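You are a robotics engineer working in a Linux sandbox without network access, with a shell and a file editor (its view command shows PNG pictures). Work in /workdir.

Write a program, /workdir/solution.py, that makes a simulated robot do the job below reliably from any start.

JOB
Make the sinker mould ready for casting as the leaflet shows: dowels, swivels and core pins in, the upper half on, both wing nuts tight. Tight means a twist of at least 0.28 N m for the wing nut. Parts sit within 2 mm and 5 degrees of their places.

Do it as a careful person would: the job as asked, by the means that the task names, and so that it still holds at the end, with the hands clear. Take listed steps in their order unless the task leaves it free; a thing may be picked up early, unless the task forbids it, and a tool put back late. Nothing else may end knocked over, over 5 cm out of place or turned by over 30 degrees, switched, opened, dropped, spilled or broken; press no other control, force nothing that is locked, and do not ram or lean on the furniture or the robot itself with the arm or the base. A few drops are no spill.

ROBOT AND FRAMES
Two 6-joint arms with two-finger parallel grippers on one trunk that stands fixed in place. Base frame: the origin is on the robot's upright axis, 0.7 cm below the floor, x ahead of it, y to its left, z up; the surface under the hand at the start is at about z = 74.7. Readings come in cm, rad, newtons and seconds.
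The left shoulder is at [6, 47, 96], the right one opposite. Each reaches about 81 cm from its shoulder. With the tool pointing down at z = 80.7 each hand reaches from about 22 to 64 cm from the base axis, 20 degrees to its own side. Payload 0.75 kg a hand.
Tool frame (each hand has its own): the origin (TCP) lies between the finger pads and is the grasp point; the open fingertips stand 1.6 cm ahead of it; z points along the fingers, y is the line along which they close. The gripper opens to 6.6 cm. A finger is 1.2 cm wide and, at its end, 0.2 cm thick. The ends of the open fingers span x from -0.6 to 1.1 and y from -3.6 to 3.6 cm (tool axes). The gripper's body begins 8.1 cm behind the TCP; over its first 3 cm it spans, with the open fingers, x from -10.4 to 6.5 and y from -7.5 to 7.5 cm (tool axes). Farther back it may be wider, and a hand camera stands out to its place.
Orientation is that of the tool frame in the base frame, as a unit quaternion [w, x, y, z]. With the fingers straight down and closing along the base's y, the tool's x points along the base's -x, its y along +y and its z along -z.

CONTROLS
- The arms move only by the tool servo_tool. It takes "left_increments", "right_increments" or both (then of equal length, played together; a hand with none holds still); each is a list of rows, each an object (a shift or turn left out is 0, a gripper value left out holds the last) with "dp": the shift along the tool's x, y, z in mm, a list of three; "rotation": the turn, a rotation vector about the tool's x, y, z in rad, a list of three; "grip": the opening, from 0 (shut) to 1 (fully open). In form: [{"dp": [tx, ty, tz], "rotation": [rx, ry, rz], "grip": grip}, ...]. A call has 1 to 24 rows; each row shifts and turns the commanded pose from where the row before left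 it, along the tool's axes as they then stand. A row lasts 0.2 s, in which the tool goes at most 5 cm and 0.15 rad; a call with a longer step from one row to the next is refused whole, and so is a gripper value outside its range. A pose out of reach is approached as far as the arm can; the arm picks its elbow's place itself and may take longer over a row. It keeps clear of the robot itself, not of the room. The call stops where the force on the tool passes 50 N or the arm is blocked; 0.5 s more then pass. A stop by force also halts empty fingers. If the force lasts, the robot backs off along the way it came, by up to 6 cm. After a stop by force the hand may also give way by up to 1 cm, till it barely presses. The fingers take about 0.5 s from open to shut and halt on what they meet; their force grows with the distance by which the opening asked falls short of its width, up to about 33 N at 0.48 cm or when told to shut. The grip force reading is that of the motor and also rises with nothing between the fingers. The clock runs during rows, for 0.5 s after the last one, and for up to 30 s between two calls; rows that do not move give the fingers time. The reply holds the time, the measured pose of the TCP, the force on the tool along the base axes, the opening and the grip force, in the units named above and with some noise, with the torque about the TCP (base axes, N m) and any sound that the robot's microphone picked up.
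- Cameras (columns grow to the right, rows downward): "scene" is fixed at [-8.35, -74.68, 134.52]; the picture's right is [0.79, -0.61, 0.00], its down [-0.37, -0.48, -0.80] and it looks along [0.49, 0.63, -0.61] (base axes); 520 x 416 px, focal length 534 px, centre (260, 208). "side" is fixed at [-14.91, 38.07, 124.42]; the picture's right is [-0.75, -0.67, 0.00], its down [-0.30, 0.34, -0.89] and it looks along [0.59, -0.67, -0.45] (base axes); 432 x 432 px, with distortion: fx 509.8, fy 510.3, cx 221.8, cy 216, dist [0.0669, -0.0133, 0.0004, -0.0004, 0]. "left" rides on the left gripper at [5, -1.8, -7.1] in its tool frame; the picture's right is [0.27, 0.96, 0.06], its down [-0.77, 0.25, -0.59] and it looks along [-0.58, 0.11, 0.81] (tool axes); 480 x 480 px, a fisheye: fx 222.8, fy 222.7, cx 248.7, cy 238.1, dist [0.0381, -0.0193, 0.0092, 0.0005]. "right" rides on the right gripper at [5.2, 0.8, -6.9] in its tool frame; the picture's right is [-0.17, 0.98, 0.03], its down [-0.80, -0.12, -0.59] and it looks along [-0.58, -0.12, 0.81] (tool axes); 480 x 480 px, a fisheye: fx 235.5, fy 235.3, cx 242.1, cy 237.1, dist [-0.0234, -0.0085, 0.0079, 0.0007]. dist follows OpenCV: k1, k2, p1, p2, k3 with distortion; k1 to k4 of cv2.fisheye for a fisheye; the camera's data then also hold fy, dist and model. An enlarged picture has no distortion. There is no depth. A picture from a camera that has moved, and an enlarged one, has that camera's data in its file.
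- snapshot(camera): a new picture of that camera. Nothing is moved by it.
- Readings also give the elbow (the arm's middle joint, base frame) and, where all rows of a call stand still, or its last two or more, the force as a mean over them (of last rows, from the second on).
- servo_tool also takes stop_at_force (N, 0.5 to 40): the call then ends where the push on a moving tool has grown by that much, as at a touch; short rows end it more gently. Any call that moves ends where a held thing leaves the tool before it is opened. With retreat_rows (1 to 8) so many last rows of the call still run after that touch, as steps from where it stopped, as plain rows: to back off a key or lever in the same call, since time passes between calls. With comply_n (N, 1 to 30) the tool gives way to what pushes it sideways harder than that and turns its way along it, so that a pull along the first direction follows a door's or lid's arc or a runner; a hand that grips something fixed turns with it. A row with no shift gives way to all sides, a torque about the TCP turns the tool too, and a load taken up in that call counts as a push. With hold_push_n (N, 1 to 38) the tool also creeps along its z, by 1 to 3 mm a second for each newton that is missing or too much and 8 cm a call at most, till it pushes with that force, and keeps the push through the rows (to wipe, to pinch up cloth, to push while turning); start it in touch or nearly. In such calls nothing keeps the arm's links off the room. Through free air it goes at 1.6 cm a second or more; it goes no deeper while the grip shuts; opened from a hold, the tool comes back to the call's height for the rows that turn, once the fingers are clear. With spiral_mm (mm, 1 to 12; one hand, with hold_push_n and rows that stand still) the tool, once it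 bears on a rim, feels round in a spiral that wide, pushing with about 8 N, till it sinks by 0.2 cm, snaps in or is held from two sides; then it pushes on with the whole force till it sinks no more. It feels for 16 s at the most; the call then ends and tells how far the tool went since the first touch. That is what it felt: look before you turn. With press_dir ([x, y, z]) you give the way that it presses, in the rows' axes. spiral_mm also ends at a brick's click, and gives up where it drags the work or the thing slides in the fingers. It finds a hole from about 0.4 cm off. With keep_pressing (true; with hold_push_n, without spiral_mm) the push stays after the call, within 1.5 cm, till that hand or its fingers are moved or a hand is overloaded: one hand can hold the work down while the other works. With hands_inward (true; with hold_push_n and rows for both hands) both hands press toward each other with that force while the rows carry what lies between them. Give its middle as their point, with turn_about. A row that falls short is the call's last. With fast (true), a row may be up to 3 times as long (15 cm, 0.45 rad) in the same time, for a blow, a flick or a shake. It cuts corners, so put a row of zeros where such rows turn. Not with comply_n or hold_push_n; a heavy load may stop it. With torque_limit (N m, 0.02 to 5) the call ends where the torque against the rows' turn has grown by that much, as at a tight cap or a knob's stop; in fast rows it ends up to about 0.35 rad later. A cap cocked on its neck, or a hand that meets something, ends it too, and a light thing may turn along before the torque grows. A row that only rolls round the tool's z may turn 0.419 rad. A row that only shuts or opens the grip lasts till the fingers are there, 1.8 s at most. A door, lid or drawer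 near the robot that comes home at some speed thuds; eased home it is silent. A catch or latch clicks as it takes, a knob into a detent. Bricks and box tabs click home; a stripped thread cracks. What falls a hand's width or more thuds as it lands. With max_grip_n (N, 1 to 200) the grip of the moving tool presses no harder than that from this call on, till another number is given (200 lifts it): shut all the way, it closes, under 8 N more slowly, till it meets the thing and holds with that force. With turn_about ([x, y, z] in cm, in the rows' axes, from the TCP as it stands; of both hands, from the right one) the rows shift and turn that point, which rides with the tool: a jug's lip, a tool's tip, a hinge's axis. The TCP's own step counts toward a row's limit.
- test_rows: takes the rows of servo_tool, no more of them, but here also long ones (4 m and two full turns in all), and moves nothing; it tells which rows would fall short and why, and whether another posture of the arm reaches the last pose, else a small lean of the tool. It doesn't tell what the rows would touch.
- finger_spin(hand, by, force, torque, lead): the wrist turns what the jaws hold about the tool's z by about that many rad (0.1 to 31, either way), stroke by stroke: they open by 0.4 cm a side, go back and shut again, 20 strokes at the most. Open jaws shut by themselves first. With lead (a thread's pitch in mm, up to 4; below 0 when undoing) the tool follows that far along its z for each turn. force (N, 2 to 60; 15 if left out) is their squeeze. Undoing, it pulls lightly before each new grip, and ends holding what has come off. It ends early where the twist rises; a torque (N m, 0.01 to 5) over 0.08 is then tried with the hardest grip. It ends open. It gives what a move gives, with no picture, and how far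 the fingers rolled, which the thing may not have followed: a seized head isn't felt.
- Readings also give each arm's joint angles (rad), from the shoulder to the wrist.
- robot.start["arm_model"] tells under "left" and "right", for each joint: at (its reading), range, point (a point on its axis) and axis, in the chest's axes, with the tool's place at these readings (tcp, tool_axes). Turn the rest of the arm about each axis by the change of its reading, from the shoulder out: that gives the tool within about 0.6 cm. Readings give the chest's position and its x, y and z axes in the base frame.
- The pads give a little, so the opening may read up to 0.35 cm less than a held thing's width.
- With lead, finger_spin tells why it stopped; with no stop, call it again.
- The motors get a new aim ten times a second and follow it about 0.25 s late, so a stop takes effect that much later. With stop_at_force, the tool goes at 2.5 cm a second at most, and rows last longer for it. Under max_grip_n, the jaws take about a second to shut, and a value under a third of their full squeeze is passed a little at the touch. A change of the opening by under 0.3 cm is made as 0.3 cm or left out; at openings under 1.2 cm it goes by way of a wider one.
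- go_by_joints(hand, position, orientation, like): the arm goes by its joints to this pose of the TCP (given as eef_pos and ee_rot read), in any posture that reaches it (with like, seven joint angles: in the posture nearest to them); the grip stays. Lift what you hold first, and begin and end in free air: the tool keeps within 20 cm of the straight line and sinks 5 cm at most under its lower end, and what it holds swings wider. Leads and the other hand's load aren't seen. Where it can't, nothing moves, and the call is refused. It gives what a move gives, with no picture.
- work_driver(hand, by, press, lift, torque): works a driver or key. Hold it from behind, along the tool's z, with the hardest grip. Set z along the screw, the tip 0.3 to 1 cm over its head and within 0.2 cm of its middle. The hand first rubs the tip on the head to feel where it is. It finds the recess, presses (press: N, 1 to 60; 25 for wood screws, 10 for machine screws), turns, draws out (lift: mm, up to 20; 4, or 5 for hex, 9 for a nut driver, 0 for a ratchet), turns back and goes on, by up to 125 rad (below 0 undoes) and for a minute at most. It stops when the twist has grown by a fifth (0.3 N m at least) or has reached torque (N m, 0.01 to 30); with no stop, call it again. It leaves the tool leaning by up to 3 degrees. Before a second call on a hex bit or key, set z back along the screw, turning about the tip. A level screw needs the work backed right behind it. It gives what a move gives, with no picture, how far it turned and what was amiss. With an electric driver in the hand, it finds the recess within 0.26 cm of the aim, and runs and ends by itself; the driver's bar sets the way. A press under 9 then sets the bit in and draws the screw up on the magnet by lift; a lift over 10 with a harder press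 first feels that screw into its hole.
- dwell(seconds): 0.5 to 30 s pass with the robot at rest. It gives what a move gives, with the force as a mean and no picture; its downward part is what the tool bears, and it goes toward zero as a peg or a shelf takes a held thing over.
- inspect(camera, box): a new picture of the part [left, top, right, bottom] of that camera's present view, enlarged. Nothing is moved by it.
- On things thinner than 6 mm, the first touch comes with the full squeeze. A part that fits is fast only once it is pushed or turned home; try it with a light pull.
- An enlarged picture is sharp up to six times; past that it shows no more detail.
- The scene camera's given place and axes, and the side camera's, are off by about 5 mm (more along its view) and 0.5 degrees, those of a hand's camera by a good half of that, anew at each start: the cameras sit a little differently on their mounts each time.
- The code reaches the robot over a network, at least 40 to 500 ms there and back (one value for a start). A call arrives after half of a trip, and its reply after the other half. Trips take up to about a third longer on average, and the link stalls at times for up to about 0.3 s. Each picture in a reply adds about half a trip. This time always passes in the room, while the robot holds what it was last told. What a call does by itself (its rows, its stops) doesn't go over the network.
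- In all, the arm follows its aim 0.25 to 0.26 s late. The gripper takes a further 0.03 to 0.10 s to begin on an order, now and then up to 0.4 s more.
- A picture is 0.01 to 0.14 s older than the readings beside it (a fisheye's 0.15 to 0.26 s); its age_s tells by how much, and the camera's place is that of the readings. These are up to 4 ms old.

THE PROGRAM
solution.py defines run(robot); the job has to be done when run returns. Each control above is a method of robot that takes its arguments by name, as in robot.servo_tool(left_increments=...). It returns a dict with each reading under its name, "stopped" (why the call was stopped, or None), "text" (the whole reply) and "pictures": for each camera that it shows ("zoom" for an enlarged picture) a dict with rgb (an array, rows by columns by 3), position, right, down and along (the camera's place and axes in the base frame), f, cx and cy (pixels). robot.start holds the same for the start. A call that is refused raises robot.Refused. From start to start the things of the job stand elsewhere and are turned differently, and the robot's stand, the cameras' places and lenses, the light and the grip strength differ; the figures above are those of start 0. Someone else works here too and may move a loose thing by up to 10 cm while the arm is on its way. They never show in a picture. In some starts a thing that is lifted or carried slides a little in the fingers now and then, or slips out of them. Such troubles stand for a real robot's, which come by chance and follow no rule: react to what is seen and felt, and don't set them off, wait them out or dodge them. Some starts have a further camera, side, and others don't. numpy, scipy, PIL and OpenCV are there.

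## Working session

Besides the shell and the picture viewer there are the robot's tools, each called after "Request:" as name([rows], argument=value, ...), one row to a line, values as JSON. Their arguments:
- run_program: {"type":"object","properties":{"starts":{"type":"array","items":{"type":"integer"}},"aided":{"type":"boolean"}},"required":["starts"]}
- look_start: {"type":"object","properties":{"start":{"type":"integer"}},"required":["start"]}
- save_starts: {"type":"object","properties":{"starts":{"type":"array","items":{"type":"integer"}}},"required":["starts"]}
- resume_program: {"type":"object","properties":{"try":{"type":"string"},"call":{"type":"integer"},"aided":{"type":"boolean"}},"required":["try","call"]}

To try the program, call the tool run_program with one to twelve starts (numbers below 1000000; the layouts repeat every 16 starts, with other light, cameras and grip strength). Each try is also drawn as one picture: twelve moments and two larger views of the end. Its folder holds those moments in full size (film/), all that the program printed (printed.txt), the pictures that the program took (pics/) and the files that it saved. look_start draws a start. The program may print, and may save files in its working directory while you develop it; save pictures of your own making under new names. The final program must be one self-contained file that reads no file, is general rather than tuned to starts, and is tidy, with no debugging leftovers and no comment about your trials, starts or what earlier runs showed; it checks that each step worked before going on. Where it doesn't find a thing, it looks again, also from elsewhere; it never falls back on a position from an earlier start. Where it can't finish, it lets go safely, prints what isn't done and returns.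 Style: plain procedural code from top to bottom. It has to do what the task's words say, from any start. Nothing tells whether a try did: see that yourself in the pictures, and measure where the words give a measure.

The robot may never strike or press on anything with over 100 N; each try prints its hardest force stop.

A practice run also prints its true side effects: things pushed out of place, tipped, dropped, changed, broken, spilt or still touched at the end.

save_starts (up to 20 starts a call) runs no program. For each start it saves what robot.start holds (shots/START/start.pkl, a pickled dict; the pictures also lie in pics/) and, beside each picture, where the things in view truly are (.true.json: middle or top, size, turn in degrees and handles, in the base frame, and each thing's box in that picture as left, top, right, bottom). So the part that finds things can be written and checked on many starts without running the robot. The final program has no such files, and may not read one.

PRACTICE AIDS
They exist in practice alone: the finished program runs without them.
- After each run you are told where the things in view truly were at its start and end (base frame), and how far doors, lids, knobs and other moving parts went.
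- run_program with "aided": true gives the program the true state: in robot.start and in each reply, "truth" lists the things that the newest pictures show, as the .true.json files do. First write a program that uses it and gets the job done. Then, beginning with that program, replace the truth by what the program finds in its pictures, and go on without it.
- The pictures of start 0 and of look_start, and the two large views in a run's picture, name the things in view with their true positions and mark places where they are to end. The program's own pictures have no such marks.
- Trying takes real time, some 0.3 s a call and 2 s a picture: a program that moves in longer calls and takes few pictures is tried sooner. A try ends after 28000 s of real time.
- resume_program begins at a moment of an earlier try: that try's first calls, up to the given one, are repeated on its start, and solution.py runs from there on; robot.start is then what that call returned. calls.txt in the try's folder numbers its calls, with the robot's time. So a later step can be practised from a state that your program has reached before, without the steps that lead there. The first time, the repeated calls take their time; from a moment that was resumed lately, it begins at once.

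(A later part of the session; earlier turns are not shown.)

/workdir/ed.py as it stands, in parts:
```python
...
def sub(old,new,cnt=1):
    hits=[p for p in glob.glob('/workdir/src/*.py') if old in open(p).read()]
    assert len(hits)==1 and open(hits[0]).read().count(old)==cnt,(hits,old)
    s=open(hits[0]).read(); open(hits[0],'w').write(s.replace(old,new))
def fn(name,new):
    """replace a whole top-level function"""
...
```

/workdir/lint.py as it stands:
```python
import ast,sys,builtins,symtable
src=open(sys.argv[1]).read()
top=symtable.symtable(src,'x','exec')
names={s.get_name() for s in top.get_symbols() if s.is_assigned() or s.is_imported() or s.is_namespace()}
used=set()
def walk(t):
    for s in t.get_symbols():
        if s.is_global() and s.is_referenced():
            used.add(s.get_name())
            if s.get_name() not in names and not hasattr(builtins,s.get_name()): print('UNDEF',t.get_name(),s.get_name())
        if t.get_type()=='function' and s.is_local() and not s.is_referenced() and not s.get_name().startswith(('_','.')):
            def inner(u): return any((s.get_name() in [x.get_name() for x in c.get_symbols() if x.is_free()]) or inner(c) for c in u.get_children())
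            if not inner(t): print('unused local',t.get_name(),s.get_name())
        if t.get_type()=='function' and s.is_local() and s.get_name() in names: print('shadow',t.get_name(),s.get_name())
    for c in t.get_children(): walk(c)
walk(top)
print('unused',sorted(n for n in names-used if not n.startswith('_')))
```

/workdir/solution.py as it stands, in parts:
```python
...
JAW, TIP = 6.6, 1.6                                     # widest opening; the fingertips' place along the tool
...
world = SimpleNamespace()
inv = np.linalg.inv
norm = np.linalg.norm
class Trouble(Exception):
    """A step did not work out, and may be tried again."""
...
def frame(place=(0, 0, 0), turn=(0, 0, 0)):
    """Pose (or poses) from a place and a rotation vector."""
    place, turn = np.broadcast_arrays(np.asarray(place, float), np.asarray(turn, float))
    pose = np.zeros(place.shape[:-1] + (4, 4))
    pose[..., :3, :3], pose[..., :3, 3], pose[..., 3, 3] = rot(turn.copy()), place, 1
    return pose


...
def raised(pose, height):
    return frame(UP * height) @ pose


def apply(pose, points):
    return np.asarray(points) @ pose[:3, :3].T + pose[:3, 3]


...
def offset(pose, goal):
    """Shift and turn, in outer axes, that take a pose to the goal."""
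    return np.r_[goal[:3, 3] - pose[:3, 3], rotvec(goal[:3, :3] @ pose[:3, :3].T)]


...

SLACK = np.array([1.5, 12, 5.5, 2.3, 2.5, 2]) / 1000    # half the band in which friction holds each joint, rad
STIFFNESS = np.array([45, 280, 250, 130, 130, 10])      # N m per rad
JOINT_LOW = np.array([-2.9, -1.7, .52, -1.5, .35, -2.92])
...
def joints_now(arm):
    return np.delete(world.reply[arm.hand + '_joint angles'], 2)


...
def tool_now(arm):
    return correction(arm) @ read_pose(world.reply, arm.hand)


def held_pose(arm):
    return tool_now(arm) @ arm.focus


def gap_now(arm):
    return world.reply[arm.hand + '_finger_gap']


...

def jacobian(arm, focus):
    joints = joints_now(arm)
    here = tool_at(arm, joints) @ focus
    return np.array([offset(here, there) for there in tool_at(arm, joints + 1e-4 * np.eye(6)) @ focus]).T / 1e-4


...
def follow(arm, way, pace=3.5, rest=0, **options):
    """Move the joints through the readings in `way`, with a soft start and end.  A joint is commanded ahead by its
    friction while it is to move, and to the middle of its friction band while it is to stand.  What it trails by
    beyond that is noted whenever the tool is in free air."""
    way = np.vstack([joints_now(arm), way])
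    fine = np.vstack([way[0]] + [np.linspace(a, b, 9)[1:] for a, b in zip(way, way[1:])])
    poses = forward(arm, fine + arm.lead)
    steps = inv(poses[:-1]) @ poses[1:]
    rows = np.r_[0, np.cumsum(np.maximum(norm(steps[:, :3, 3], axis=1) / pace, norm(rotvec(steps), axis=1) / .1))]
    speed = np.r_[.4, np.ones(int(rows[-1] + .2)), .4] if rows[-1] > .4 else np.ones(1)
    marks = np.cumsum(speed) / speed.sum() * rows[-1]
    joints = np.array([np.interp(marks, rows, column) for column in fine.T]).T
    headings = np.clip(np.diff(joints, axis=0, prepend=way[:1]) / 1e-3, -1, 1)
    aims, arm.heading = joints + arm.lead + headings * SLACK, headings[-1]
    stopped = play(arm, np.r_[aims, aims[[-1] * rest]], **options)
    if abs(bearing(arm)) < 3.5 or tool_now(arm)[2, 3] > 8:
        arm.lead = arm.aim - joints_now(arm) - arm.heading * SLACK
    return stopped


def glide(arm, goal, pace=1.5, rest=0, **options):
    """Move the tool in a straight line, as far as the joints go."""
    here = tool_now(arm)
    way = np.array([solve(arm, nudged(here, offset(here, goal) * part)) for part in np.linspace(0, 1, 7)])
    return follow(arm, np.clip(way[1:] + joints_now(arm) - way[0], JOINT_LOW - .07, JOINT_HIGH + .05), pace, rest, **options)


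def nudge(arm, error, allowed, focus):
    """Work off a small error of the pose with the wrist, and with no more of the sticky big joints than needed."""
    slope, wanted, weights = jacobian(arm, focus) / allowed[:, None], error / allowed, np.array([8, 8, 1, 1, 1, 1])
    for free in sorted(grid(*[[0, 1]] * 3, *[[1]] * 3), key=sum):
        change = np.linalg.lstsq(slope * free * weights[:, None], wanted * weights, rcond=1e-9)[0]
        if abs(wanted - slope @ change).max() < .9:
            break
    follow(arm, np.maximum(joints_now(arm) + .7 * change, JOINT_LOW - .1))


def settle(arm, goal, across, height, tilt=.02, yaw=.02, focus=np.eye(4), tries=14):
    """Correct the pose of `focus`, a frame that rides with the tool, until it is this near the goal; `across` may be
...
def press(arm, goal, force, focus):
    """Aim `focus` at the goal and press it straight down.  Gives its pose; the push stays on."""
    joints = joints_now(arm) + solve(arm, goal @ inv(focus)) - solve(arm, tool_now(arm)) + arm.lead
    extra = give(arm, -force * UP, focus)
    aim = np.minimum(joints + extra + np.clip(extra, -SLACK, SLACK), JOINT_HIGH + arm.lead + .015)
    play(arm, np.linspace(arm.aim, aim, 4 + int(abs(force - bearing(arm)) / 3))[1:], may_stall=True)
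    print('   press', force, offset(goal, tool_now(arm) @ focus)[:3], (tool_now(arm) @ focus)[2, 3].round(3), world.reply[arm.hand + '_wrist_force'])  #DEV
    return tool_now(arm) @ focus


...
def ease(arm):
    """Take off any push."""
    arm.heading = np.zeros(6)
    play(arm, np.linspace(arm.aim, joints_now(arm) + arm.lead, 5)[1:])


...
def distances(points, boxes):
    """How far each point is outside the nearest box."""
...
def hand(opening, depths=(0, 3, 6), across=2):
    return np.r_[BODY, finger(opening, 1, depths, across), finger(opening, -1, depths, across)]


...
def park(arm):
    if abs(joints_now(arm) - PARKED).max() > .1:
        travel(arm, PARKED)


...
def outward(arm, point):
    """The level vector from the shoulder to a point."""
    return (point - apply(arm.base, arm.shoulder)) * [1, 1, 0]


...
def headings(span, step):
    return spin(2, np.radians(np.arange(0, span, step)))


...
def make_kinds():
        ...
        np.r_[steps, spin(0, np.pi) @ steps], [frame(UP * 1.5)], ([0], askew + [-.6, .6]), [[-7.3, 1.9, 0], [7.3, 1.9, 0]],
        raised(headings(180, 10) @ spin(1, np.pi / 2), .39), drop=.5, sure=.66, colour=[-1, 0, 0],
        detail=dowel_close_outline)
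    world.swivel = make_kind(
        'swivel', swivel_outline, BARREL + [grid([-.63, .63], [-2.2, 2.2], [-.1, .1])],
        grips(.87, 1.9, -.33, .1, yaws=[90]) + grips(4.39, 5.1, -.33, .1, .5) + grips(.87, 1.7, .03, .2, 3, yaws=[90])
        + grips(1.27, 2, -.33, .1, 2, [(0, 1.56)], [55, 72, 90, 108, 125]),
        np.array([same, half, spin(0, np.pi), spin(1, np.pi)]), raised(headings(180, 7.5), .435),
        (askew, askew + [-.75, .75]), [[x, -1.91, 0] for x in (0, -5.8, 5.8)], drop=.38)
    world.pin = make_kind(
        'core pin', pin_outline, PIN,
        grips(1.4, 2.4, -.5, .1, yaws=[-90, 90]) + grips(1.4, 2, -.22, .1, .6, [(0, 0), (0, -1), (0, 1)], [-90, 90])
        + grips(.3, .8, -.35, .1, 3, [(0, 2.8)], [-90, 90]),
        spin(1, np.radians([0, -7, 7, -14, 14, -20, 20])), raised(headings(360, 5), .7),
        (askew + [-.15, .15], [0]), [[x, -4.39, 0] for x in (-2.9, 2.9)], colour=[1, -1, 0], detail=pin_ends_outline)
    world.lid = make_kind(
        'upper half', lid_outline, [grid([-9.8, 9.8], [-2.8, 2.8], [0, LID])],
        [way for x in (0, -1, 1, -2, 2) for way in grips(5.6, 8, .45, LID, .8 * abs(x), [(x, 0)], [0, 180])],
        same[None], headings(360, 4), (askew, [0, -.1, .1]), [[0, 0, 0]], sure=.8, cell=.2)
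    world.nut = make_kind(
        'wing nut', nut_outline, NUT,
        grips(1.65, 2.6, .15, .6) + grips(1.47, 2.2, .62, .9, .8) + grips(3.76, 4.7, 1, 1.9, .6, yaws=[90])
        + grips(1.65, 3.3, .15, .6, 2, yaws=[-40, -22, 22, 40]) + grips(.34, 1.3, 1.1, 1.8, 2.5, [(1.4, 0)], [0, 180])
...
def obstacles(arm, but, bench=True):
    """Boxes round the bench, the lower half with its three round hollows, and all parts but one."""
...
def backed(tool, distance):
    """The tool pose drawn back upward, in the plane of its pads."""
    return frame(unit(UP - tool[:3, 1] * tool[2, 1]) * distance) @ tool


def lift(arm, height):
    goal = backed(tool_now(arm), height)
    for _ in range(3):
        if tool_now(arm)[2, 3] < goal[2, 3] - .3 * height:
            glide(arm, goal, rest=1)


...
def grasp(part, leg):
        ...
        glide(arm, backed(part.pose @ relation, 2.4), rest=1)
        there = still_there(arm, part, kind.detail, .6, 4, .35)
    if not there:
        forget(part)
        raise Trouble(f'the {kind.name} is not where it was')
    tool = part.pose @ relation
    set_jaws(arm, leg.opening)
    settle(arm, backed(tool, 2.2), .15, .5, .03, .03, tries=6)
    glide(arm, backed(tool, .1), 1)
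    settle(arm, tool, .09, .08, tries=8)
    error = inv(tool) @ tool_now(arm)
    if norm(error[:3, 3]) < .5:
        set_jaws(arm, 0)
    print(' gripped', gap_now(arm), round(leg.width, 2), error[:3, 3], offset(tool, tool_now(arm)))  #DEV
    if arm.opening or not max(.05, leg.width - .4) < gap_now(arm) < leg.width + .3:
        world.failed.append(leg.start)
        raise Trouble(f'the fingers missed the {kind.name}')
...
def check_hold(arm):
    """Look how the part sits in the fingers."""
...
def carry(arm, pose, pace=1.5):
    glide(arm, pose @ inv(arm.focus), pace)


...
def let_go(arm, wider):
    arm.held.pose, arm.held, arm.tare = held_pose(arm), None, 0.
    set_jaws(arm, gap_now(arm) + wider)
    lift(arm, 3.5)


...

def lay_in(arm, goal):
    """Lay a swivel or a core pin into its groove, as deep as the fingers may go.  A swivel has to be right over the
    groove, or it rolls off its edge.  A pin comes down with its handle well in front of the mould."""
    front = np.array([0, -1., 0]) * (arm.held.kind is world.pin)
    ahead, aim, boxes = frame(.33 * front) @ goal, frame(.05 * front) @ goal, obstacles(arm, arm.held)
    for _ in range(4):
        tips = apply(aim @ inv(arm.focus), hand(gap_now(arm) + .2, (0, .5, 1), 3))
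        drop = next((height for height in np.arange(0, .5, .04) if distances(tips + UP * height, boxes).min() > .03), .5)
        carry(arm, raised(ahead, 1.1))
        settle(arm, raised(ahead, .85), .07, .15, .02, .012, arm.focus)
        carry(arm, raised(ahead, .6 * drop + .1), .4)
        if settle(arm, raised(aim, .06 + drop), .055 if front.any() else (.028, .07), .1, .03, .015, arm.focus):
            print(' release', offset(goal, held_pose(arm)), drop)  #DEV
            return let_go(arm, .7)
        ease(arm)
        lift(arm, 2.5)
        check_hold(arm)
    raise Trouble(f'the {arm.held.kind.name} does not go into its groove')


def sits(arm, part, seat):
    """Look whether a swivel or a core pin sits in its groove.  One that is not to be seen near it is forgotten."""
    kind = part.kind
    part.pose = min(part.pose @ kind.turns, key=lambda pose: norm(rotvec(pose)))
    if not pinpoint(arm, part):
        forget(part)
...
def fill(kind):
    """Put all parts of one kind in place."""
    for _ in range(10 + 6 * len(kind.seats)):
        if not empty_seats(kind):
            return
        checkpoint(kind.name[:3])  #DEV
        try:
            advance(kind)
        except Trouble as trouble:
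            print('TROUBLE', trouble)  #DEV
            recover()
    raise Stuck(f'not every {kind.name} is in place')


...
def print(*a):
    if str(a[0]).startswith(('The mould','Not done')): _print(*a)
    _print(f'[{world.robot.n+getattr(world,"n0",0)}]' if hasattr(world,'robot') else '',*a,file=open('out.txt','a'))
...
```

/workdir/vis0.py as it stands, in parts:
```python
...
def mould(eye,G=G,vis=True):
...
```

```bash
cd /workdir && cat src/f_calib.py src/c_see.py; cat build.sh x0.py x7.py x8.py; cat devrun.py
```

```text
# ---------------------------------------------------------------- finding the mould and calibrating the arms on it

MOULD_CORNERS = np.r_[grid([-11.6, 11.6], [-5.8, 3.2], [PLATE]), grid([-9.8, 9.8], [-2.8, 2.8], [0])]
PARKED = np.array([0, -.3, 2.1, 0, 1.2, 0])
SIGHT = unit(np.array([-.12, 0, 1]))                    # a line of sight that the fingers leave free, in tool axes


def viewpoints(arm, target, ranges):
    """Joint readings from which the hand camera sees the target, with the slant and the azimuth of each view."""
    slant, azimuth, twist, distance = grid(np.radians(np.arange(0, 61, 10)), np.radians(np.arange(0, 360, 20)),
                                           np.radians(np.arange(0, 360, 30)), ranges).T
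    poses = (frame(target) @ spin(2, azimuth) @ spin(1, slant) @ frame(distance[:, None] * UP) @ spin(2, twist - azimuth)
             @ spin(1, np.pi - np.arcsin(SIGHT[0])) @ frame(-arm.mount[:3, 3]))
    joints = solve(arm, poses)
    good = (leeway(joints) > .05) & ((poses[:, 1, 3] < 3) | bool(world.leaflet))
    good[good] = headroom(arm, joints[good]) > 2.5
    return joints[good], slant[good], azimuth[good]


def go_look(arm, target, distance, slanted=0., lengthwise=False):
    """Bring the hand camera to about this distance from the target, by as small a move as may be; if asked, so that
    it looks along the mould."""
    joints, slant, azimuth = viewpoints(arm, target, [distance])
    if not len(joints):
        return False
    make_way(arm)
    arm.opening = JAW
    costs = abs(slant - slanted) * (1 + lengthwise) + lengthwise * abs(np.sin(azimuth))
    travel(arm, joints[np.argmin(costs + .15 * norm(joints - joints_now(arm), axis=1))], 1)
    return True


def park(arm):
    if abs(joints_now(arm) - PARKED).max() > .1:
        travel(arm, PARKED)


def make_way(arm):
    """Take the other arm aside."""
    for other in world.arms:
        if other is not arm:
            park(other)


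def outward(arm, point):
    """The level vector from the shoulder to a point."""
    return (point - apply(arm.base, arm.shoulder)) * [1, 1, 0]


def arms_for(point):
    """Both arms, the nearer one first."""
    return sorted(world.arms, key=lambda arm: norm(outward(arm, point)))


def spot_mould(view, turns, radius):
    """Pose of the lower half in a picture, searched round the origin; None if it does not show."""
    poses = [frame(-view.pose[:3, 3] * farther) @ spin(2, turn)
             for farther in (0, -.05, .05, -.1, .1) for turn in np.radians(turns)]
    pose, share = spot(view, mould_outline, poses, radius, .25, [3, 3, 3, .2, .2, .2], 5)
    return pose if share > .72 else None


def find_mould():
    """Look over the bench until the lower half shows, and make it the working frame."""
    between = np.mean([tool_now(arm)[1, 3] for arm in world.arms])
    for ahead, aside in ((48, 0), (48, -18), (48, 18), (36, 0), (58, 0), (48, -36), (48, 36)):
        target = frame([ahead, between + aside, 77], [0, 0, -np.pi / 2])
        for arm in world.arms:
            arm.base = inv(target)
        arm = arms_for(np.zeros(3))[0]
        if go_look(arm, np.zeros(3), 36):
            view = look(arm, grid([-24, 24], [-15, 15], [0]))
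            pose = spot_mould(view, np.arange(-40, 41, 4), 16)
            if pose is not None:
                world.base = inv(target @ frame(pose[:3, 3], UP * yaw_of(pose)))
                for arm in world.arms:
                    arm.base = world.base
                return
    raise Trouble('the lower half is nowhere to be seen')


def set_errors(values):
    """Take on these errors of the parts' size and of each arm, given in units of how large they tend to be."""
    world.errors, world.size = values, 1 + .06 * values[0]
    for arm, own in zip(world.arms, values[1:].reshape(2, 18)):
        arm.zero = own[:6] * [.02, .012, .012, .05, .03, .05]
        arm.mount_error = frame(own[6:9] * .3, own[9:12] * .006)
        arm.base = frame(own[12:15] * 3, own[15:] * [.006, .006, .1]) @ world.base


def fit_errors():
    """Find the errors that best explain all sightings of the lower half."""
    def misfit(values):
        set_errors(values)
        parts = [values]
        for arm in world.arms:
            if arm.sightings:
                joints, mounts, seen = (np.array(column) for column in zip(*arm.sightings))
                seen[:, :3, 3] *= world.size
                poses = tool_at(arm, joints) @ mounts @ arm.mount_error @ seen
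                miss = np.c_[poses[:, :3, 3] / .04, rotvec(poses) / .003]
                parts.append((miss / (1 + (miss ** 2).sum(1, keepdims=True) / 25) ** .25).ravel())
        return np.concatenate(parts)
    set_errors(least_squares(misfit, world.errors, method='lm', max_nfev=500, ftol=1e-4).x)


def add_sighting(arm, view, pose):
    seen = inv(view.pose) @ pose
    seen[:3, 3] /= world.size
    arm.sightings.append((joints_now(arm), inv(forward(arm, joints_now(arm))) @ view.read, seen))
    fit_errors()


def calibrate(arm):
    """Look at the lower half from postures that differ as much as they can."""
    make_way(arm)
    visited = [joints_now(arm)]
    while len(arm.sightings) < 11:
        if len(visited) > 22:
            raise Trouble(f'the {arm.hand} hand camera does not make out the lower half')
        known = len(arm.sightings) > 2
        joints, slant, _ = viewpoints(arm, np.array([0, -1, 0]), [17, 23, 30, 38] if known else [30, 38])
        novelty = norm((joints[:, None] - visited) * [3, 2, 1.5, 1.5, 1.5, .6], axis=2).min(1)
        visited.append(joints[np.argmax(np.minimum(novelty, 9 if known else .8) - slant ** 2
                                        - .1 * norm(joints - visited[-1], axis=1))])
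        travel(arm, visited[-1], 2)
        view = look(arm, MOULD_CORNERS * world.size, 6 if known else 25)
        pose = spot_mould(view, [0] if known else np.arange(-9, 10, 3), 3 if known else 8)
        if pose is not None:
            print('sight', arm.hand, offset(np.eye(4), pose).round(3), round(world.size, 4))  #DEV
            add_sighting(arm, view, pose)


def find_leaflet():
    """Note where the leaflet leans behind the mould, to keep the hands off it and its pictures out of the search."""
    view = look(close_in(np.array([0., 10, 0]), 38, .45), grid([-34, 34], [2, 24], [BENCH]))
    pose, share = max((spot(view, leaflet_outline, frame([x, 13, BENCH * world.size]) @ spin(2, np.radians(np.arange(-24, 25, 1.5))),
                            8, .3, [3, 3, .01, .01, .001, .2]) for x in (-8, 8)), key=lambda found: found[1])
    print('leaflet', pose[:2, 3], yaw_of(pose), share)  #DEV
    if share > .6:
        world.leaflet = [pose]


def begin(robot):
    world.__dict__.clear()
    world.__dict__.update(robot=robot, reply=robot.start, size=1., errors=np.zeros(37), leaflet=[], parts=[], failed=[],
                          arms=[make_arm(robot.start, hand) for hand in ('left', 'right')])


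# ---------------------------------------------------------------- pictures

def look(arm, points, margin=0., past_fingers=True):
    """An enlarged picture of the hand camera that holds these points."""
    local = apply(inv(tool_now(arm) @ arm.mount @ arm.mount_error), points)
    lens = arm.lens
    angle = np.minimum(np.arctan2(norm(local[:, :2], axis=1), local[:, 2]), 1.05)
    radius = lens['f'] * angle * np.polyval(np.r_[lens['dist'][3::-1], 1], angle ** 2)
    spots = unit(local[:, :2]) * radius[:, None] + [lens['cx'], lens['cy']]
    middle, half = (spots.max(0) + spots.min(0)) / 2, np.maximum(np.ptp(spots, axis=0) / 2 + margin, 30)
    box = np.clip([middle - half, middle + half], 0, lens['rgb'].shape[1::-1])
    picture = world.robot.inspect(camera=arm.hand, box=box.round().astype(int).ravel().tolist())['pictures']['zoom']
    view = make_view(picture, correction(arm) @ camera_pose(picture) @ arm.mount_error, norm(local.mean(0)))
    for side in (-1, 1) if past_fingers else ():
        cover(view, apply(tool_now(arm), finger(gap_now(arm), side, [-.04, 4.5])))
        cover(view, apply(tool_now(arm), finger(gap_now(arm), side, [4.5, 6.5])))
    return view


def make_view(picture, pose, distance):
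    """A picture ready for measuring, with no more than 55 pixels to the cm at this distance."""
    scale = min(1., 55 * distance / picture['f'])
    rgb = cv2.resize(picture['rgb'], None, fx=scale, fy=scale, interpolation=cv2.INTER_AREA)
    return SimpleNamespace(rgb=rgb, tones={0: 16 * np.sqrt(rgb.astype(np.float32) + 4)}, pose=pose, read=camera_pose(picture),
                           focal=picture['f'] * scale, centre=np.array([picture['cx'], picture['cy']]) * scale - .5,
                           free=np.pad(np.ones(np.subtract(rgb.shape[:2], 6), np.uint8), 3))


def pixels(view, points):
    local = apply(inv(view.pose), points)
    return local[..., :2] / np.maximum(local[..., 2:], .1) * view.focal + view.centre


def cover(view, solid):
    """Leave out of a picture what this convex body hides."""
    hull = cv2.convexHull(np.clip(pixels(view, solid), -2e4, 2e4).round().astype(np.int32))
    cv2.fillConvexPoly(view.free, hull, 0)
    cv2.polylines(view.free, [hull], True, 0, 3 + int(view.focal / 100))


def in_view(view, spots):
    spots = np.clip(spots + .5, 0, np.subtract(view.free.shape[::-1], 1)).astype(int)
    return view.free[spots[..., 1], spots[..., 0]] > 0


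def tones(view, blur):
    if blur not in view.tones:
        view.tones[blur] = cv2.GaussianBlur(view.tones[0], (0, 0), blur)
    return view.tones[blur]


def sample(image, spots):
    spots = spots.astype(np.float32)
    return cv2.remap(image, spots[..., 0], spots[..., 1], cv2.INTER_LINEAR, borderMode=cv2.BORDER_REPLICATE)


def trace(view, outline, pose):
    """A shape's visible edges: their points, pixels, normals in the picture and signs."""
    edge = outline(apply(inv(pose), view.pose[:3, 3]) / world.size)
    points = edge[:, :3] * world.size
    spots = pixels(view, apply(pose, points))
    along = unit(pixels(view, apply(pose, points + .01 * edge[:, 3:6])) - spots)
    return points, spots, along[:, ::-1] * [1, -1], edge[:, 6]


def nearest_edges(view, spots, normals, signs, reach):
    """Distance along each normal to the likeliest edge in the picture, and that edge's contrast."""
    step = max(1, round(reach / 10))
    ticks = np.arange(-int(reach / step) - 2, int(reach / step) + 3) * step
    strip = sample(tones(view, .7 * step), spots[:, None] + normals[:, None] * ticks[:, None])
    change = (strip[:, 2:] - strip[:, :-2]) / 2
    contrast = np.sqrt((change ** 2).mean(2)) * (signs[:, None] * change.mean(2) >= 0)
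    before, here, after = contrast[:, :-2], contrast[:, 1:-1], contrast[:, 2:]
    peak = (here >= before) & (here > after)
    places = ticks[2:-2] + peak * step * .5 * (before - after) / np.minimum(before - 2 * here + after, -1e-6)
    best = np.arange(len(spots)), np.argmax(peak * here / (here + 8) * np.exp(-(places / reach) ** 2), 1)
    return places[best], (here * peak)[best] * in_view(view, spots)


def fit(views, outline, guess, spread, reaches=(12, 8, 5, 3, 3), axes=np.eye(4)):
    """Lay a shape's edges onto those in the pictures.  `spread` says how far off the guess may be, along and about
    the axes.  Gives the pose, and the share of its edges that were found in the worst picture."""
    root = np.kron(np.eye(2), axes[:3, :3].T @ guess[:3, :3]) / np.array(spread)[:, None]
    pose, prior = guess, root.T @ root
    for reach in reaches:
        found = []
        for view in views:
            points, spots, normals, signs = trace(view, outline, pose)
            distance, contrast = nearest_edges(view, spots, normals, signs, reach)
            found.append((view, points, normals, spots + normals * distance[:, None], contrast))
        for width in np.array([.6, .4, .25]) * reach:
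            away = inv(guess) @ pose
            matrix, pull, shares = prior.copy(), -prior @ np.r_[away[:3, 3], rotvec(away)], []
            for view, points, normals, goals, contrast in found:
                seen = inv(view.pose) @ pose
                local = apply(seen, points)
                miss = ((goals - pixels(view, apply(pose, points))) * normals).sum(1)
                depth = np.maximum(local[:, 2:], .1)
                slope = np.c_[normals, -(normals * local[:, :2] / depth).sum(1)] * view.focal / depth @ seen[:3, :3]
                slope = np.c_[slope, np.cross(points, slope)]
                weight = contrast ** 2 / (contrast ** 2 + 16) / (1 + (miss / width) ** 2) ** 2 / (.6 * reach) ** 2
                matrix += slope.T @ (slope * weight[:, None])
                pull += slope.T @ (weight * miss)
                hits = ((abs(miss) < .55 * reach) & (contrast > 2.5))[in_view(view, goals)]
                shares.append(hits.sum() / max(len(hits), 12))
            change = np.linalg.solve(matrix, pull)
            pose = pose @ frame(change[:3], change[3:])
    return pose, min(shares)


def top_view(view, centre, half, cell):
    """The picture as it falls on the level plane through `centre`: its tones, and where they are valid."""
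    ticks = np.arange(-half, half + 1) * cell
    spots = pixels(view, grid(ticks, ticks, [0]).reshape(len(ticks), len(ticks), 3) + centre)
    grain = norm(pixels(view, centre + [cell, 0, 0]) - pixels(view, centre))
    return sample(tones(view, max(.7, round(.4 * grain))), spots), in_view(view, spots)


def edge_field(image, valid):
    """Edge directions as complex numbers of twice the angle, near 1 in size wherever an edge is clear."""
    slope = (cv2.Sobel(image, cv2.CV_32F, 0, 1) + 1j * cv2.Sobel(image, cv2.CV_32F, 1, 0)) / 8
    field = (slope ** 2).mean(2)
    field *= valid / (abs(field) + 16)
    return cv2.GaussianBlur(field.real, (0, 0), .8) + 1j * cv2.GaussianBlur(field.imag, (0, 0), .8)


def cast(view, points, height):
    """Where the lines of sight through these points meet a level plane."""
    eye = view.pose[:3, 3]
    return eye + (points - eye) * (height - eye[2]) / (points[..., 2:] - eye[2])


def search(view, outline, poses, radius, cell):
    """Slide a shape over a level plane, from each of the poses (which share their place).  Best matches first."""
    centre, shapes = poses[0][:3, 3], []
    for pose in poses:
        edge = outline(apply(inv(pose), view.pose[:3, 3]) / world.size)[::2]
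        flat = cast(view, apply(pose, edge[:, :3] * world.size), centre[2])
        along = unit(cast(view, apply(pose, edge[:, :3] * world.size + .01 * edge[:, 3:6]), centre[2]) - flat)
        shapes.append((np.round((flat - centre) / cell).astype(int).clip(-150, 150),
                       -((along[:, 0] - 1j * along[:, 1]) ** 2).astype(np.complex64)))
    span, extent = round(radius / cell), max(abs(cells).max() for cells, _ in shapes) + 2
    field = edge_field(*top_view(view, centre, span + extent, cell))
    windows = np.lib.stride_tricks.sliding_window_view(field, (2 * span + 1, 2 * span + 1))
    matches = []
    for pose, (cells, wanted) in zip(poses, shapes):
        scores = np.tensordot(wanted, windows[cells[:, 0] + extent, cells[:, 1] + extent], 1).real / len(cells)
        shift = (np.array(np.unravel_index(scores.argmax(), scores.shape)) - span) * cell
        nearer = (view.pose[2, 3] - pose[2, 3]) / (view.pose[2, 3] - centre[2])
        matches.append((scores.max(), frame([*shift * nearer, 0]) @ pose))
    return sorted(matches, key=lambda match: -match[0])


def spot(view, outline, poses, radius, cell, spread, tries=3):
    """Search for a shape and fit the best matches.  Gives the best pose and the share of its edges that were found."""
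    best = poses[0], 0.
    for score, pose in search(view, outline, poses, radius, cell)[:tries]:
        if score > .2:
            pose, share = fit([view], outline, fit([view], outline, pose, spread, (10, 8, 6))[0], spread, (5, 3, 2, 2))
            share *= min(1, in_view(view, trace(view, outline, pose)[1]).mean() / .6)
            best = max(best, (pose, share), key=lambda found: found[1])
    return best


#!/bin/bash
cd /workdir; cat src/*.py devrun.py $1 devtail.py > solution.py; cat src/*.py > sol.py; python3 -c "import ast;ast.parse(open('solution.py').read())"

def run(robot):
    restore(robot)
    try:
        for kind in world.kinds:
            fill(kind)
        print('The mould is ready for casting.')
    except (Trouble, Stuck) as trouble:
        print('Not done:', trouble)
    for arm in world.arms:
        arm.opening = JAW
        park(arm)
_LIM=130

def run(robot):
    _dev.LIMIT[0]=_LIM; restore(robot)
    try:
        for kind in world.kinds:
            fill(kind)
        print('The mould is ready for casting.')
    except (Trouble, Stuck) as trouble:
        print('Not done:', trouble)
    for arm in world.arms:
        arm.opening = JAW
        park(arm)

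# ---- development wrapper
import sys as _sys; _sys.path.insert(0,'/workdir')
import dev as _dev, pickle as _pk, time as _time
np.set_printoptions(precision=3,suppress=True,linewidth=200)
cv2.setNumThreads(1)
_look=look
def look(arm,points,margin=0.,past_fingers=True):
    v=_look(arm,points,margin,past_fingers); v.n=world.robot.n; t=world.robot.last.get('truth'); v.truth=t.get('things') if isinstance(t,dict) else t
    world.robot.note(view=v.n,pose=v.pose,size=world.size,hand=arm.hand,tool=tool_now(arm),gap=gap_now(arm),dist=norm(np.mean(points,0)-v.pose[:3,3]),base=arm.base,by=_sys._getframe(1).f_code.co_name,tag=getattr(world,'tag',None))
    return v
def state():
    d={k:v for k,v in world.__dict__.items() if k not in ('robot','reply','kinds','dowel','swivel','pin','lid','nut','parts')}
    d['saved']=[dict(p.__dict__,kind=p.kind.name,seat=None if p.seat is None else [s is p.seat for s in p.kind.seats].index(True)) for p in world.parts]
    d['arms']=[SimpleNamespace(**dict(a.__dict__,held=None if a.held is None else [p is a.held for p in world.parts].index(True))) for a in world.arms]
    d['n0']=world.robot.n+getattr(world,"n0",0); d['mark']=world.reply['time_s'],world.reply['left_eef_pos'],world.reply['right_eef_pos']
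    return d
def checkpoint(name):
    _pk.dump(state(),open(f'ck_{world.robot.n+getattr(world,"n0",0)}_{name}.pkl','wb'))
def true_frame():
    A,B=[inv(a.base) for a in world.arms]
    return frame((A[:3,3]+B[:3,3])/2,UP*np.mean([yaw_of(inv(a.base)) for a in world.arms]))
def truth0():
    import lib0,json,glob
    i=world.layout if hasattr(world,"layout") else lib0.which(world.robot); seen={}
    for f in glob.glob(f'/workdir/shots/{i}/pics/*.true.json'):
        for t in json.load(open(f))['things']: seen[t['name'],tuple(t['centre'])]=t
    W=true_frame(); W[2,3]=min(t['foot_top_z'][0] for t in seen.values())+2.8*world.size
    return [(t['name'],inv(W)@frame(t['centre'],UP*np.radians(t['yaw']))) for t in seen.values()]
_print=print
def print(*a):
    if str(a[0]).startswith(('The mould','Not done')): _print(*a)
    _print(f'[{world.robot.n+getattr(world,"n0",0)}]' if hasattr(world,'robot') else '',*a,file=open('out.txt','a'))
def restore(robot,run=None):
    import glob
    best=[]
    for f in glob.glob('/workdir/runs/%s*/ck_*.pkl'%(run or '')):
        d=_pk.load(open(f,'rb'))
        if 'mark' in d: best.append((abs(np.subtract(d['mark'][1:],[robot.start['left_eef_pos'],robot.start['right_eef_pos']])).max()+.02*abs(d['mark'][0]-robot.start['time_s']),f,d))
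    e,f,d=min(best,key=lambda b:b[0]); assert e<.6,(e,f)
    world.__dict__.update(d,robot=robot,reply=robot.start); world.layout=int(f.split('_start')[1].split('/')[0])%16; print('restored',f,round(e,2))
    make_kinds(); world.parts=[SimpleNamespace(**dict(p,kind=[k for k in world.kinds if k.name==p['kind']][0])) for p in d['saved']]
    for p in world.parts: p.seat=None if p.seat is None else p.kind.seats[p.seat]
    for a in world.arms: a.held=None if a.held is None else world.parts[a.held]
_fit=fit
def fit(views,outline,*a,**k):
    r=_fit(views,outline,*a,**k)
    if _sys._getframe(1).f_code.co_name not in ('spot','<listcomp>'): world.robot.note(fit=views[-1].n,outline=outline.__name__,pose=r[0],share=r[1])
    return r
_spot=spot
def spot(view,outline,*a,**k):
    r=_spot(view,outline,*a,**k); world.robot.note(fit=view.n,outline=outline.__name__,pose=r[0],share=r[1]); return r
def F(arm): return np.r_[world.reply[arm.hand+'_wrist_force'],world.reply[arm.hand+'_moment']]
def tau(arm):
    J=jacobian(arm,np.eye(4)); J[:3]/=100; R=arm.base[:3,:3]; f=F(arm); return J.T@np.r_[R@f[:3],R@f[3:]]
def rep(arm,t):
    T=tool_now(arm); print(t,'r %.1f z %.2f'%(norm((T[:3,3]-apply(arm.base,arm.shoulder))[:2]),T[2,3]),joints_now(arm),'aim-q',((arm.aim-joints_now(arm))*1000).round(),'tau',tau(arm).round(2),F(arm)[:3],gap_now(arm))
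def tru(part,pose,view):
    t=getattr(view,'truth',None)
    if not t: return ''
    key={'upper half':'upper mould'}.get(part.kind.name,part.kind.name+(' pin' if part.kind.name=='dowel' else ''))
    p=apply(true_frame(),pose[:3,3]); c=[x for x in t if key in x['name']]
    if not c: return ''
    x=min(c,key=lambda x:norm(np.subtract(x['centre'],p))); return 'T',x['centre'],x['yaw'],x.get('tilt')
```

```bash
cd /workdir && cp -r src bak/src_040 && cat dev.py | head -70 && cat devtail.py ed.py ov.sh
```

```text
"""Development helpers: recording proxy."""
import pickle, time, numpy as np, cv2
LIMIT=[1600]
class Rec:
    def __init__(s, robot, fn='log.pkl'):
        s._r=robot; s.start=robot.start; s.Refused=robot.Refused; s._f=open(fn,'wb'); s.n=0
        s._dump('start',{},robot.start,0)
    def _dump(s,name,kw,r,dt):
        r=dict(r); r['pictures']={c:{k:v for k,v in p.items() if k!='rgb'} for c,p in r.get('pictures',{}).items()}
        pickle.dump((s.n,name,kw,r,dt),s._f); s._f.flush()
    def note(s,**kw): pickle.dump((s.n,'note',kw,{},0),s._f); s._f.flush()
    def __getattr__(s,name):
        f=getattr(s._r,name)
        def g(**kw):
            t=time.time(); s.n+=1
            if s.n>LIMIT[0]: raise SystemError('call limit')
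            try: r=f(**kw)
            except s.Refused as e:
                s._dump(name,kw,{'refused':str(e)},time.time()-t); raise
            s._dump(name,kw,r,time.time()-t)
            for p in r.get('pictures',{}).values(): p['n']=s.n
            s.last=r
            return r
        return g

import glob, os
class Lazy(dict):
    def __missing__(s,k):
        if k=='rgb': return cv2.imread(s['file'])[:,:,::-1].copy()
        raise KeyError(k)
def load(run):
    if not os.path.isdir(str(run)): run=glob.glob('/workdir/runs/%03d_*'%int(run))[0]
    out=[]; f=open(run+'/log.pkl','rb')
    files=sorted((int(os.path.basename(x).split('_')[0]),os.path.basename(x)[:-4].split('_')[1],x) for x in glob.glob(run+'/pics/*.png'))
    by={}
    for n,c,x in files: by.setdefault(c,[]).append(x)
    while True:
        try: e=pickle.load(f)
        except Exception: break
        for c,p in list(e[3].get('pictures',{}).items()):
            p=Lazy(p); p['file']=by[c].pop(0) if by.get(c) else None; p['n']=e[0]; e[3]['pictures'][c]=p
        out.append(e)
    return out

_run=run
def run(robot):
    import traceback; t=_time.time()
    try: _run(_dev.Rec(robot))
    except SystemError: _print("CUT")
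    except Exception: print(traceback.format_exc()); _print('CRASH',traceback.format_exc()[-300:])
    print('real',round(_time.time()-t),'cpu',round(_time.process_time()))
import glob
def sub(old,new,cnt=1):
    hits=[p for p in glob.glob('/workdir/src/*.py') if old in open(p).read()]
    assert len(hits)==1 and open(hits[0]).read().count(old)==cnt,(hits,old)
    s=open(hits[0]).read(); open(hits[0],'w').write(s.replace(old,new))
def fn(name,new):
    """replace a whole top-level function"""
    import re
    for p in glob.glob('/workdir/src/*.py'):
        s=open(p).read(); m=re.search(r'^def %s\(.*?(?=\n\n\n|\Z)'%name,s,re.S|re.M)
        if m:
            open(p,'w').write(s[:m.start()]+(new.strip('\n')+s[m.end():] if new.strip() else s[m.end():].lstrip('\n'))); return
    assert 0,name
#!/bin/bash
# overview of a try
for r in "$@"; do echo "== $r"; grep -E "PLAN|TROUBLE|^\[[0-9]+\] real|Not done|Traceback" runs/${r/\//_start}/out.txt | sed -E 's/ \[.*//; s/PLAN //; s/stopped in row [0-9]+ //; s/; the commanded.*//' | cut -c1-70 | awk '{k=$0; sub(/^\[[0-9]+\]/,"",k); if(k==p){c++}else{if(c)printf "(x%d) ",c+1; c=0; printf "%s | ",$0}; p=k}END{if(c)printf "(x%d)",c+1; print ""}' | cut -c1-${W:-2500}; done
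```

```bash
cd /workdir && cat > e1.py <<'EOF'
from ed import *
# seats
sub("[[x, -1.91, 0] for x in (0, -5.8, 5.8)], drop=.38)","[[x, -1.91, -.08] for x in (0, -5.8, 5.8)], drop=.46)")
sub("[[x, -4.39, 0] for x in (-2.9, 2.9)], colour=[1, -1, 0], detail=pin_ends_outline)","[[x, -4.39, -.04] for x in (-2.9, 2.9)], drop=.04, colour=[1, -1, 0],\n        detail=pin_ends_outline)")
# slack
sub("SLACK = np.array([1.5, 12, 5.5, 2.3, 2.5, 2]) / 1000    # half the band in which friction holds each joint, rad\n","")
fn('outward','')
sub('''def jacobian(arm, focus):''','''def outward(arm, point):
    """The level vector from the shoulder to a point."""
    return (point - apply(arm.base, arm.shoulder)) * [1, 1, 0]


def slack(arm):
    """Half the band, in rad, in which friction holds each joint; that of the shoulder grows with the reach."""
    return np.array([1.5, .25 * norm(outward(arm, tool_now(arm)[:3, 3])), 5.2, 2.3, 2.5, 2]) / 1000


def jacobian(arm, focus):''')
sub("joints + arm.lead + headings * SLACK, headings[-1]","joints + arm.lead + headings * slack(arm), headings[-1]")
sub("arm.aim - joints_now(arm) - arm.heading * SLACK","arm.aim - joints_now(arm) - arm.heading * slack(arm)")
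sub("np.clip(extra, -SLACK, SLACK)","np.clip(extra, -slack(arm), slack(arm))")
sub("follow(arm, np.maximum(joints_now(arm) + .7 * change, JOINT_LOW - .1))","follow(arm, np.maximum(joints_now(arm) + .7 * change, JOINT_LOW - .1), rest=4)")
sub("glide(arm, pose @ inv(arm.focus), pace)","glide(arm, pose @ inv(arm.focus), pace, 3)")
sub("glide(arm, backed(tool, .1), 1)","glide(arm, backed(tool, .1), 1, 3)")
sub("            glide(arm, goal, rest=1)\n","            glide(arm, goal, .8, 1)\n")
fn('lay_in','''
def lay_in(arm, goal):
    """Lay a swivel or a core pin into its groove, as deep as the fingers may go.  A swivel has to be right over the
    groove, or it rolls off its edge.  A pin comes down with its handle well in front of the mould."""
    front = np.array([0, -1., 0]) * (arm.held.kind is world.pin)
    ahead, aim, boxes = frame(.33 * front) @ goal, frame(.05 * front) @ goal, obstacles(arm, arm.held)

    def fits(height, wider):
        fingers = hand(gap_now(arm) + wider, (0, .5, 1, 2, 3), 3)
        return distances(apply(raised(aim, height) @ inv(arm.focus), fingers), boxes).min() > .03

    for _ in range(4):
        drop = next((height for height in np.arange(0, .56, .04) if fits(height, .2)), .56)
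        wider = next((wider for wider in (1.4, 1.2, 1, .85) if fits(drop + .04, wider)), .7)
        carry(arm, raised(ahead, 1.2))
        settle(arm, raised(ahead, .92), .07, .15, .02, .012, arm.focus)
        carry(arm, raised(ahead, .6 * drop + .14), .4)
        if settle(arm, raised(aim, .06 + drop), .055 if front.any() else (.028, .07), .1, .03, .015, arm.focus):
            print(' release', offset(goal, held_pose(arm)), drop, wider)  #DEV
            return let_go(arm, wider)
        ease(arm)
        lift(arm, 2.5)
        check_hold(arm)
    raise Trouble(f'the {arm.held.kind.name} does not go into its groove')
''')
sub("        except Trouble as trouble:\n            print('TROUBLE', trouble)  #DEV","        except (Trouble, world.robot.Refused) as trouble:\n            print('TROUBLE', trouble)  #DEV")
sub("""    except (Trouble, Stuck) as trouble:
        print('Not done:', trouble)
    for arm in world.arms:
        arm.opening = JAW
        park(arm)""","""    except (Trouble, Stuck, robot.Refused) as trouble:
        print('Not done:', trouble)
    for arm in world.arms * 2:
        arm.opening = JAW
        with suppress(Trouble, robot.Refused):
            park(arm)""")
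EOF
python3 e1.py && grep -n SLACK src/*.py; ./build.sh x0.py; python3 lint.py solution.py | grep -v "shadow\|unused local"
```

```text
unused ['rep', 'restore', 'truth0']
```

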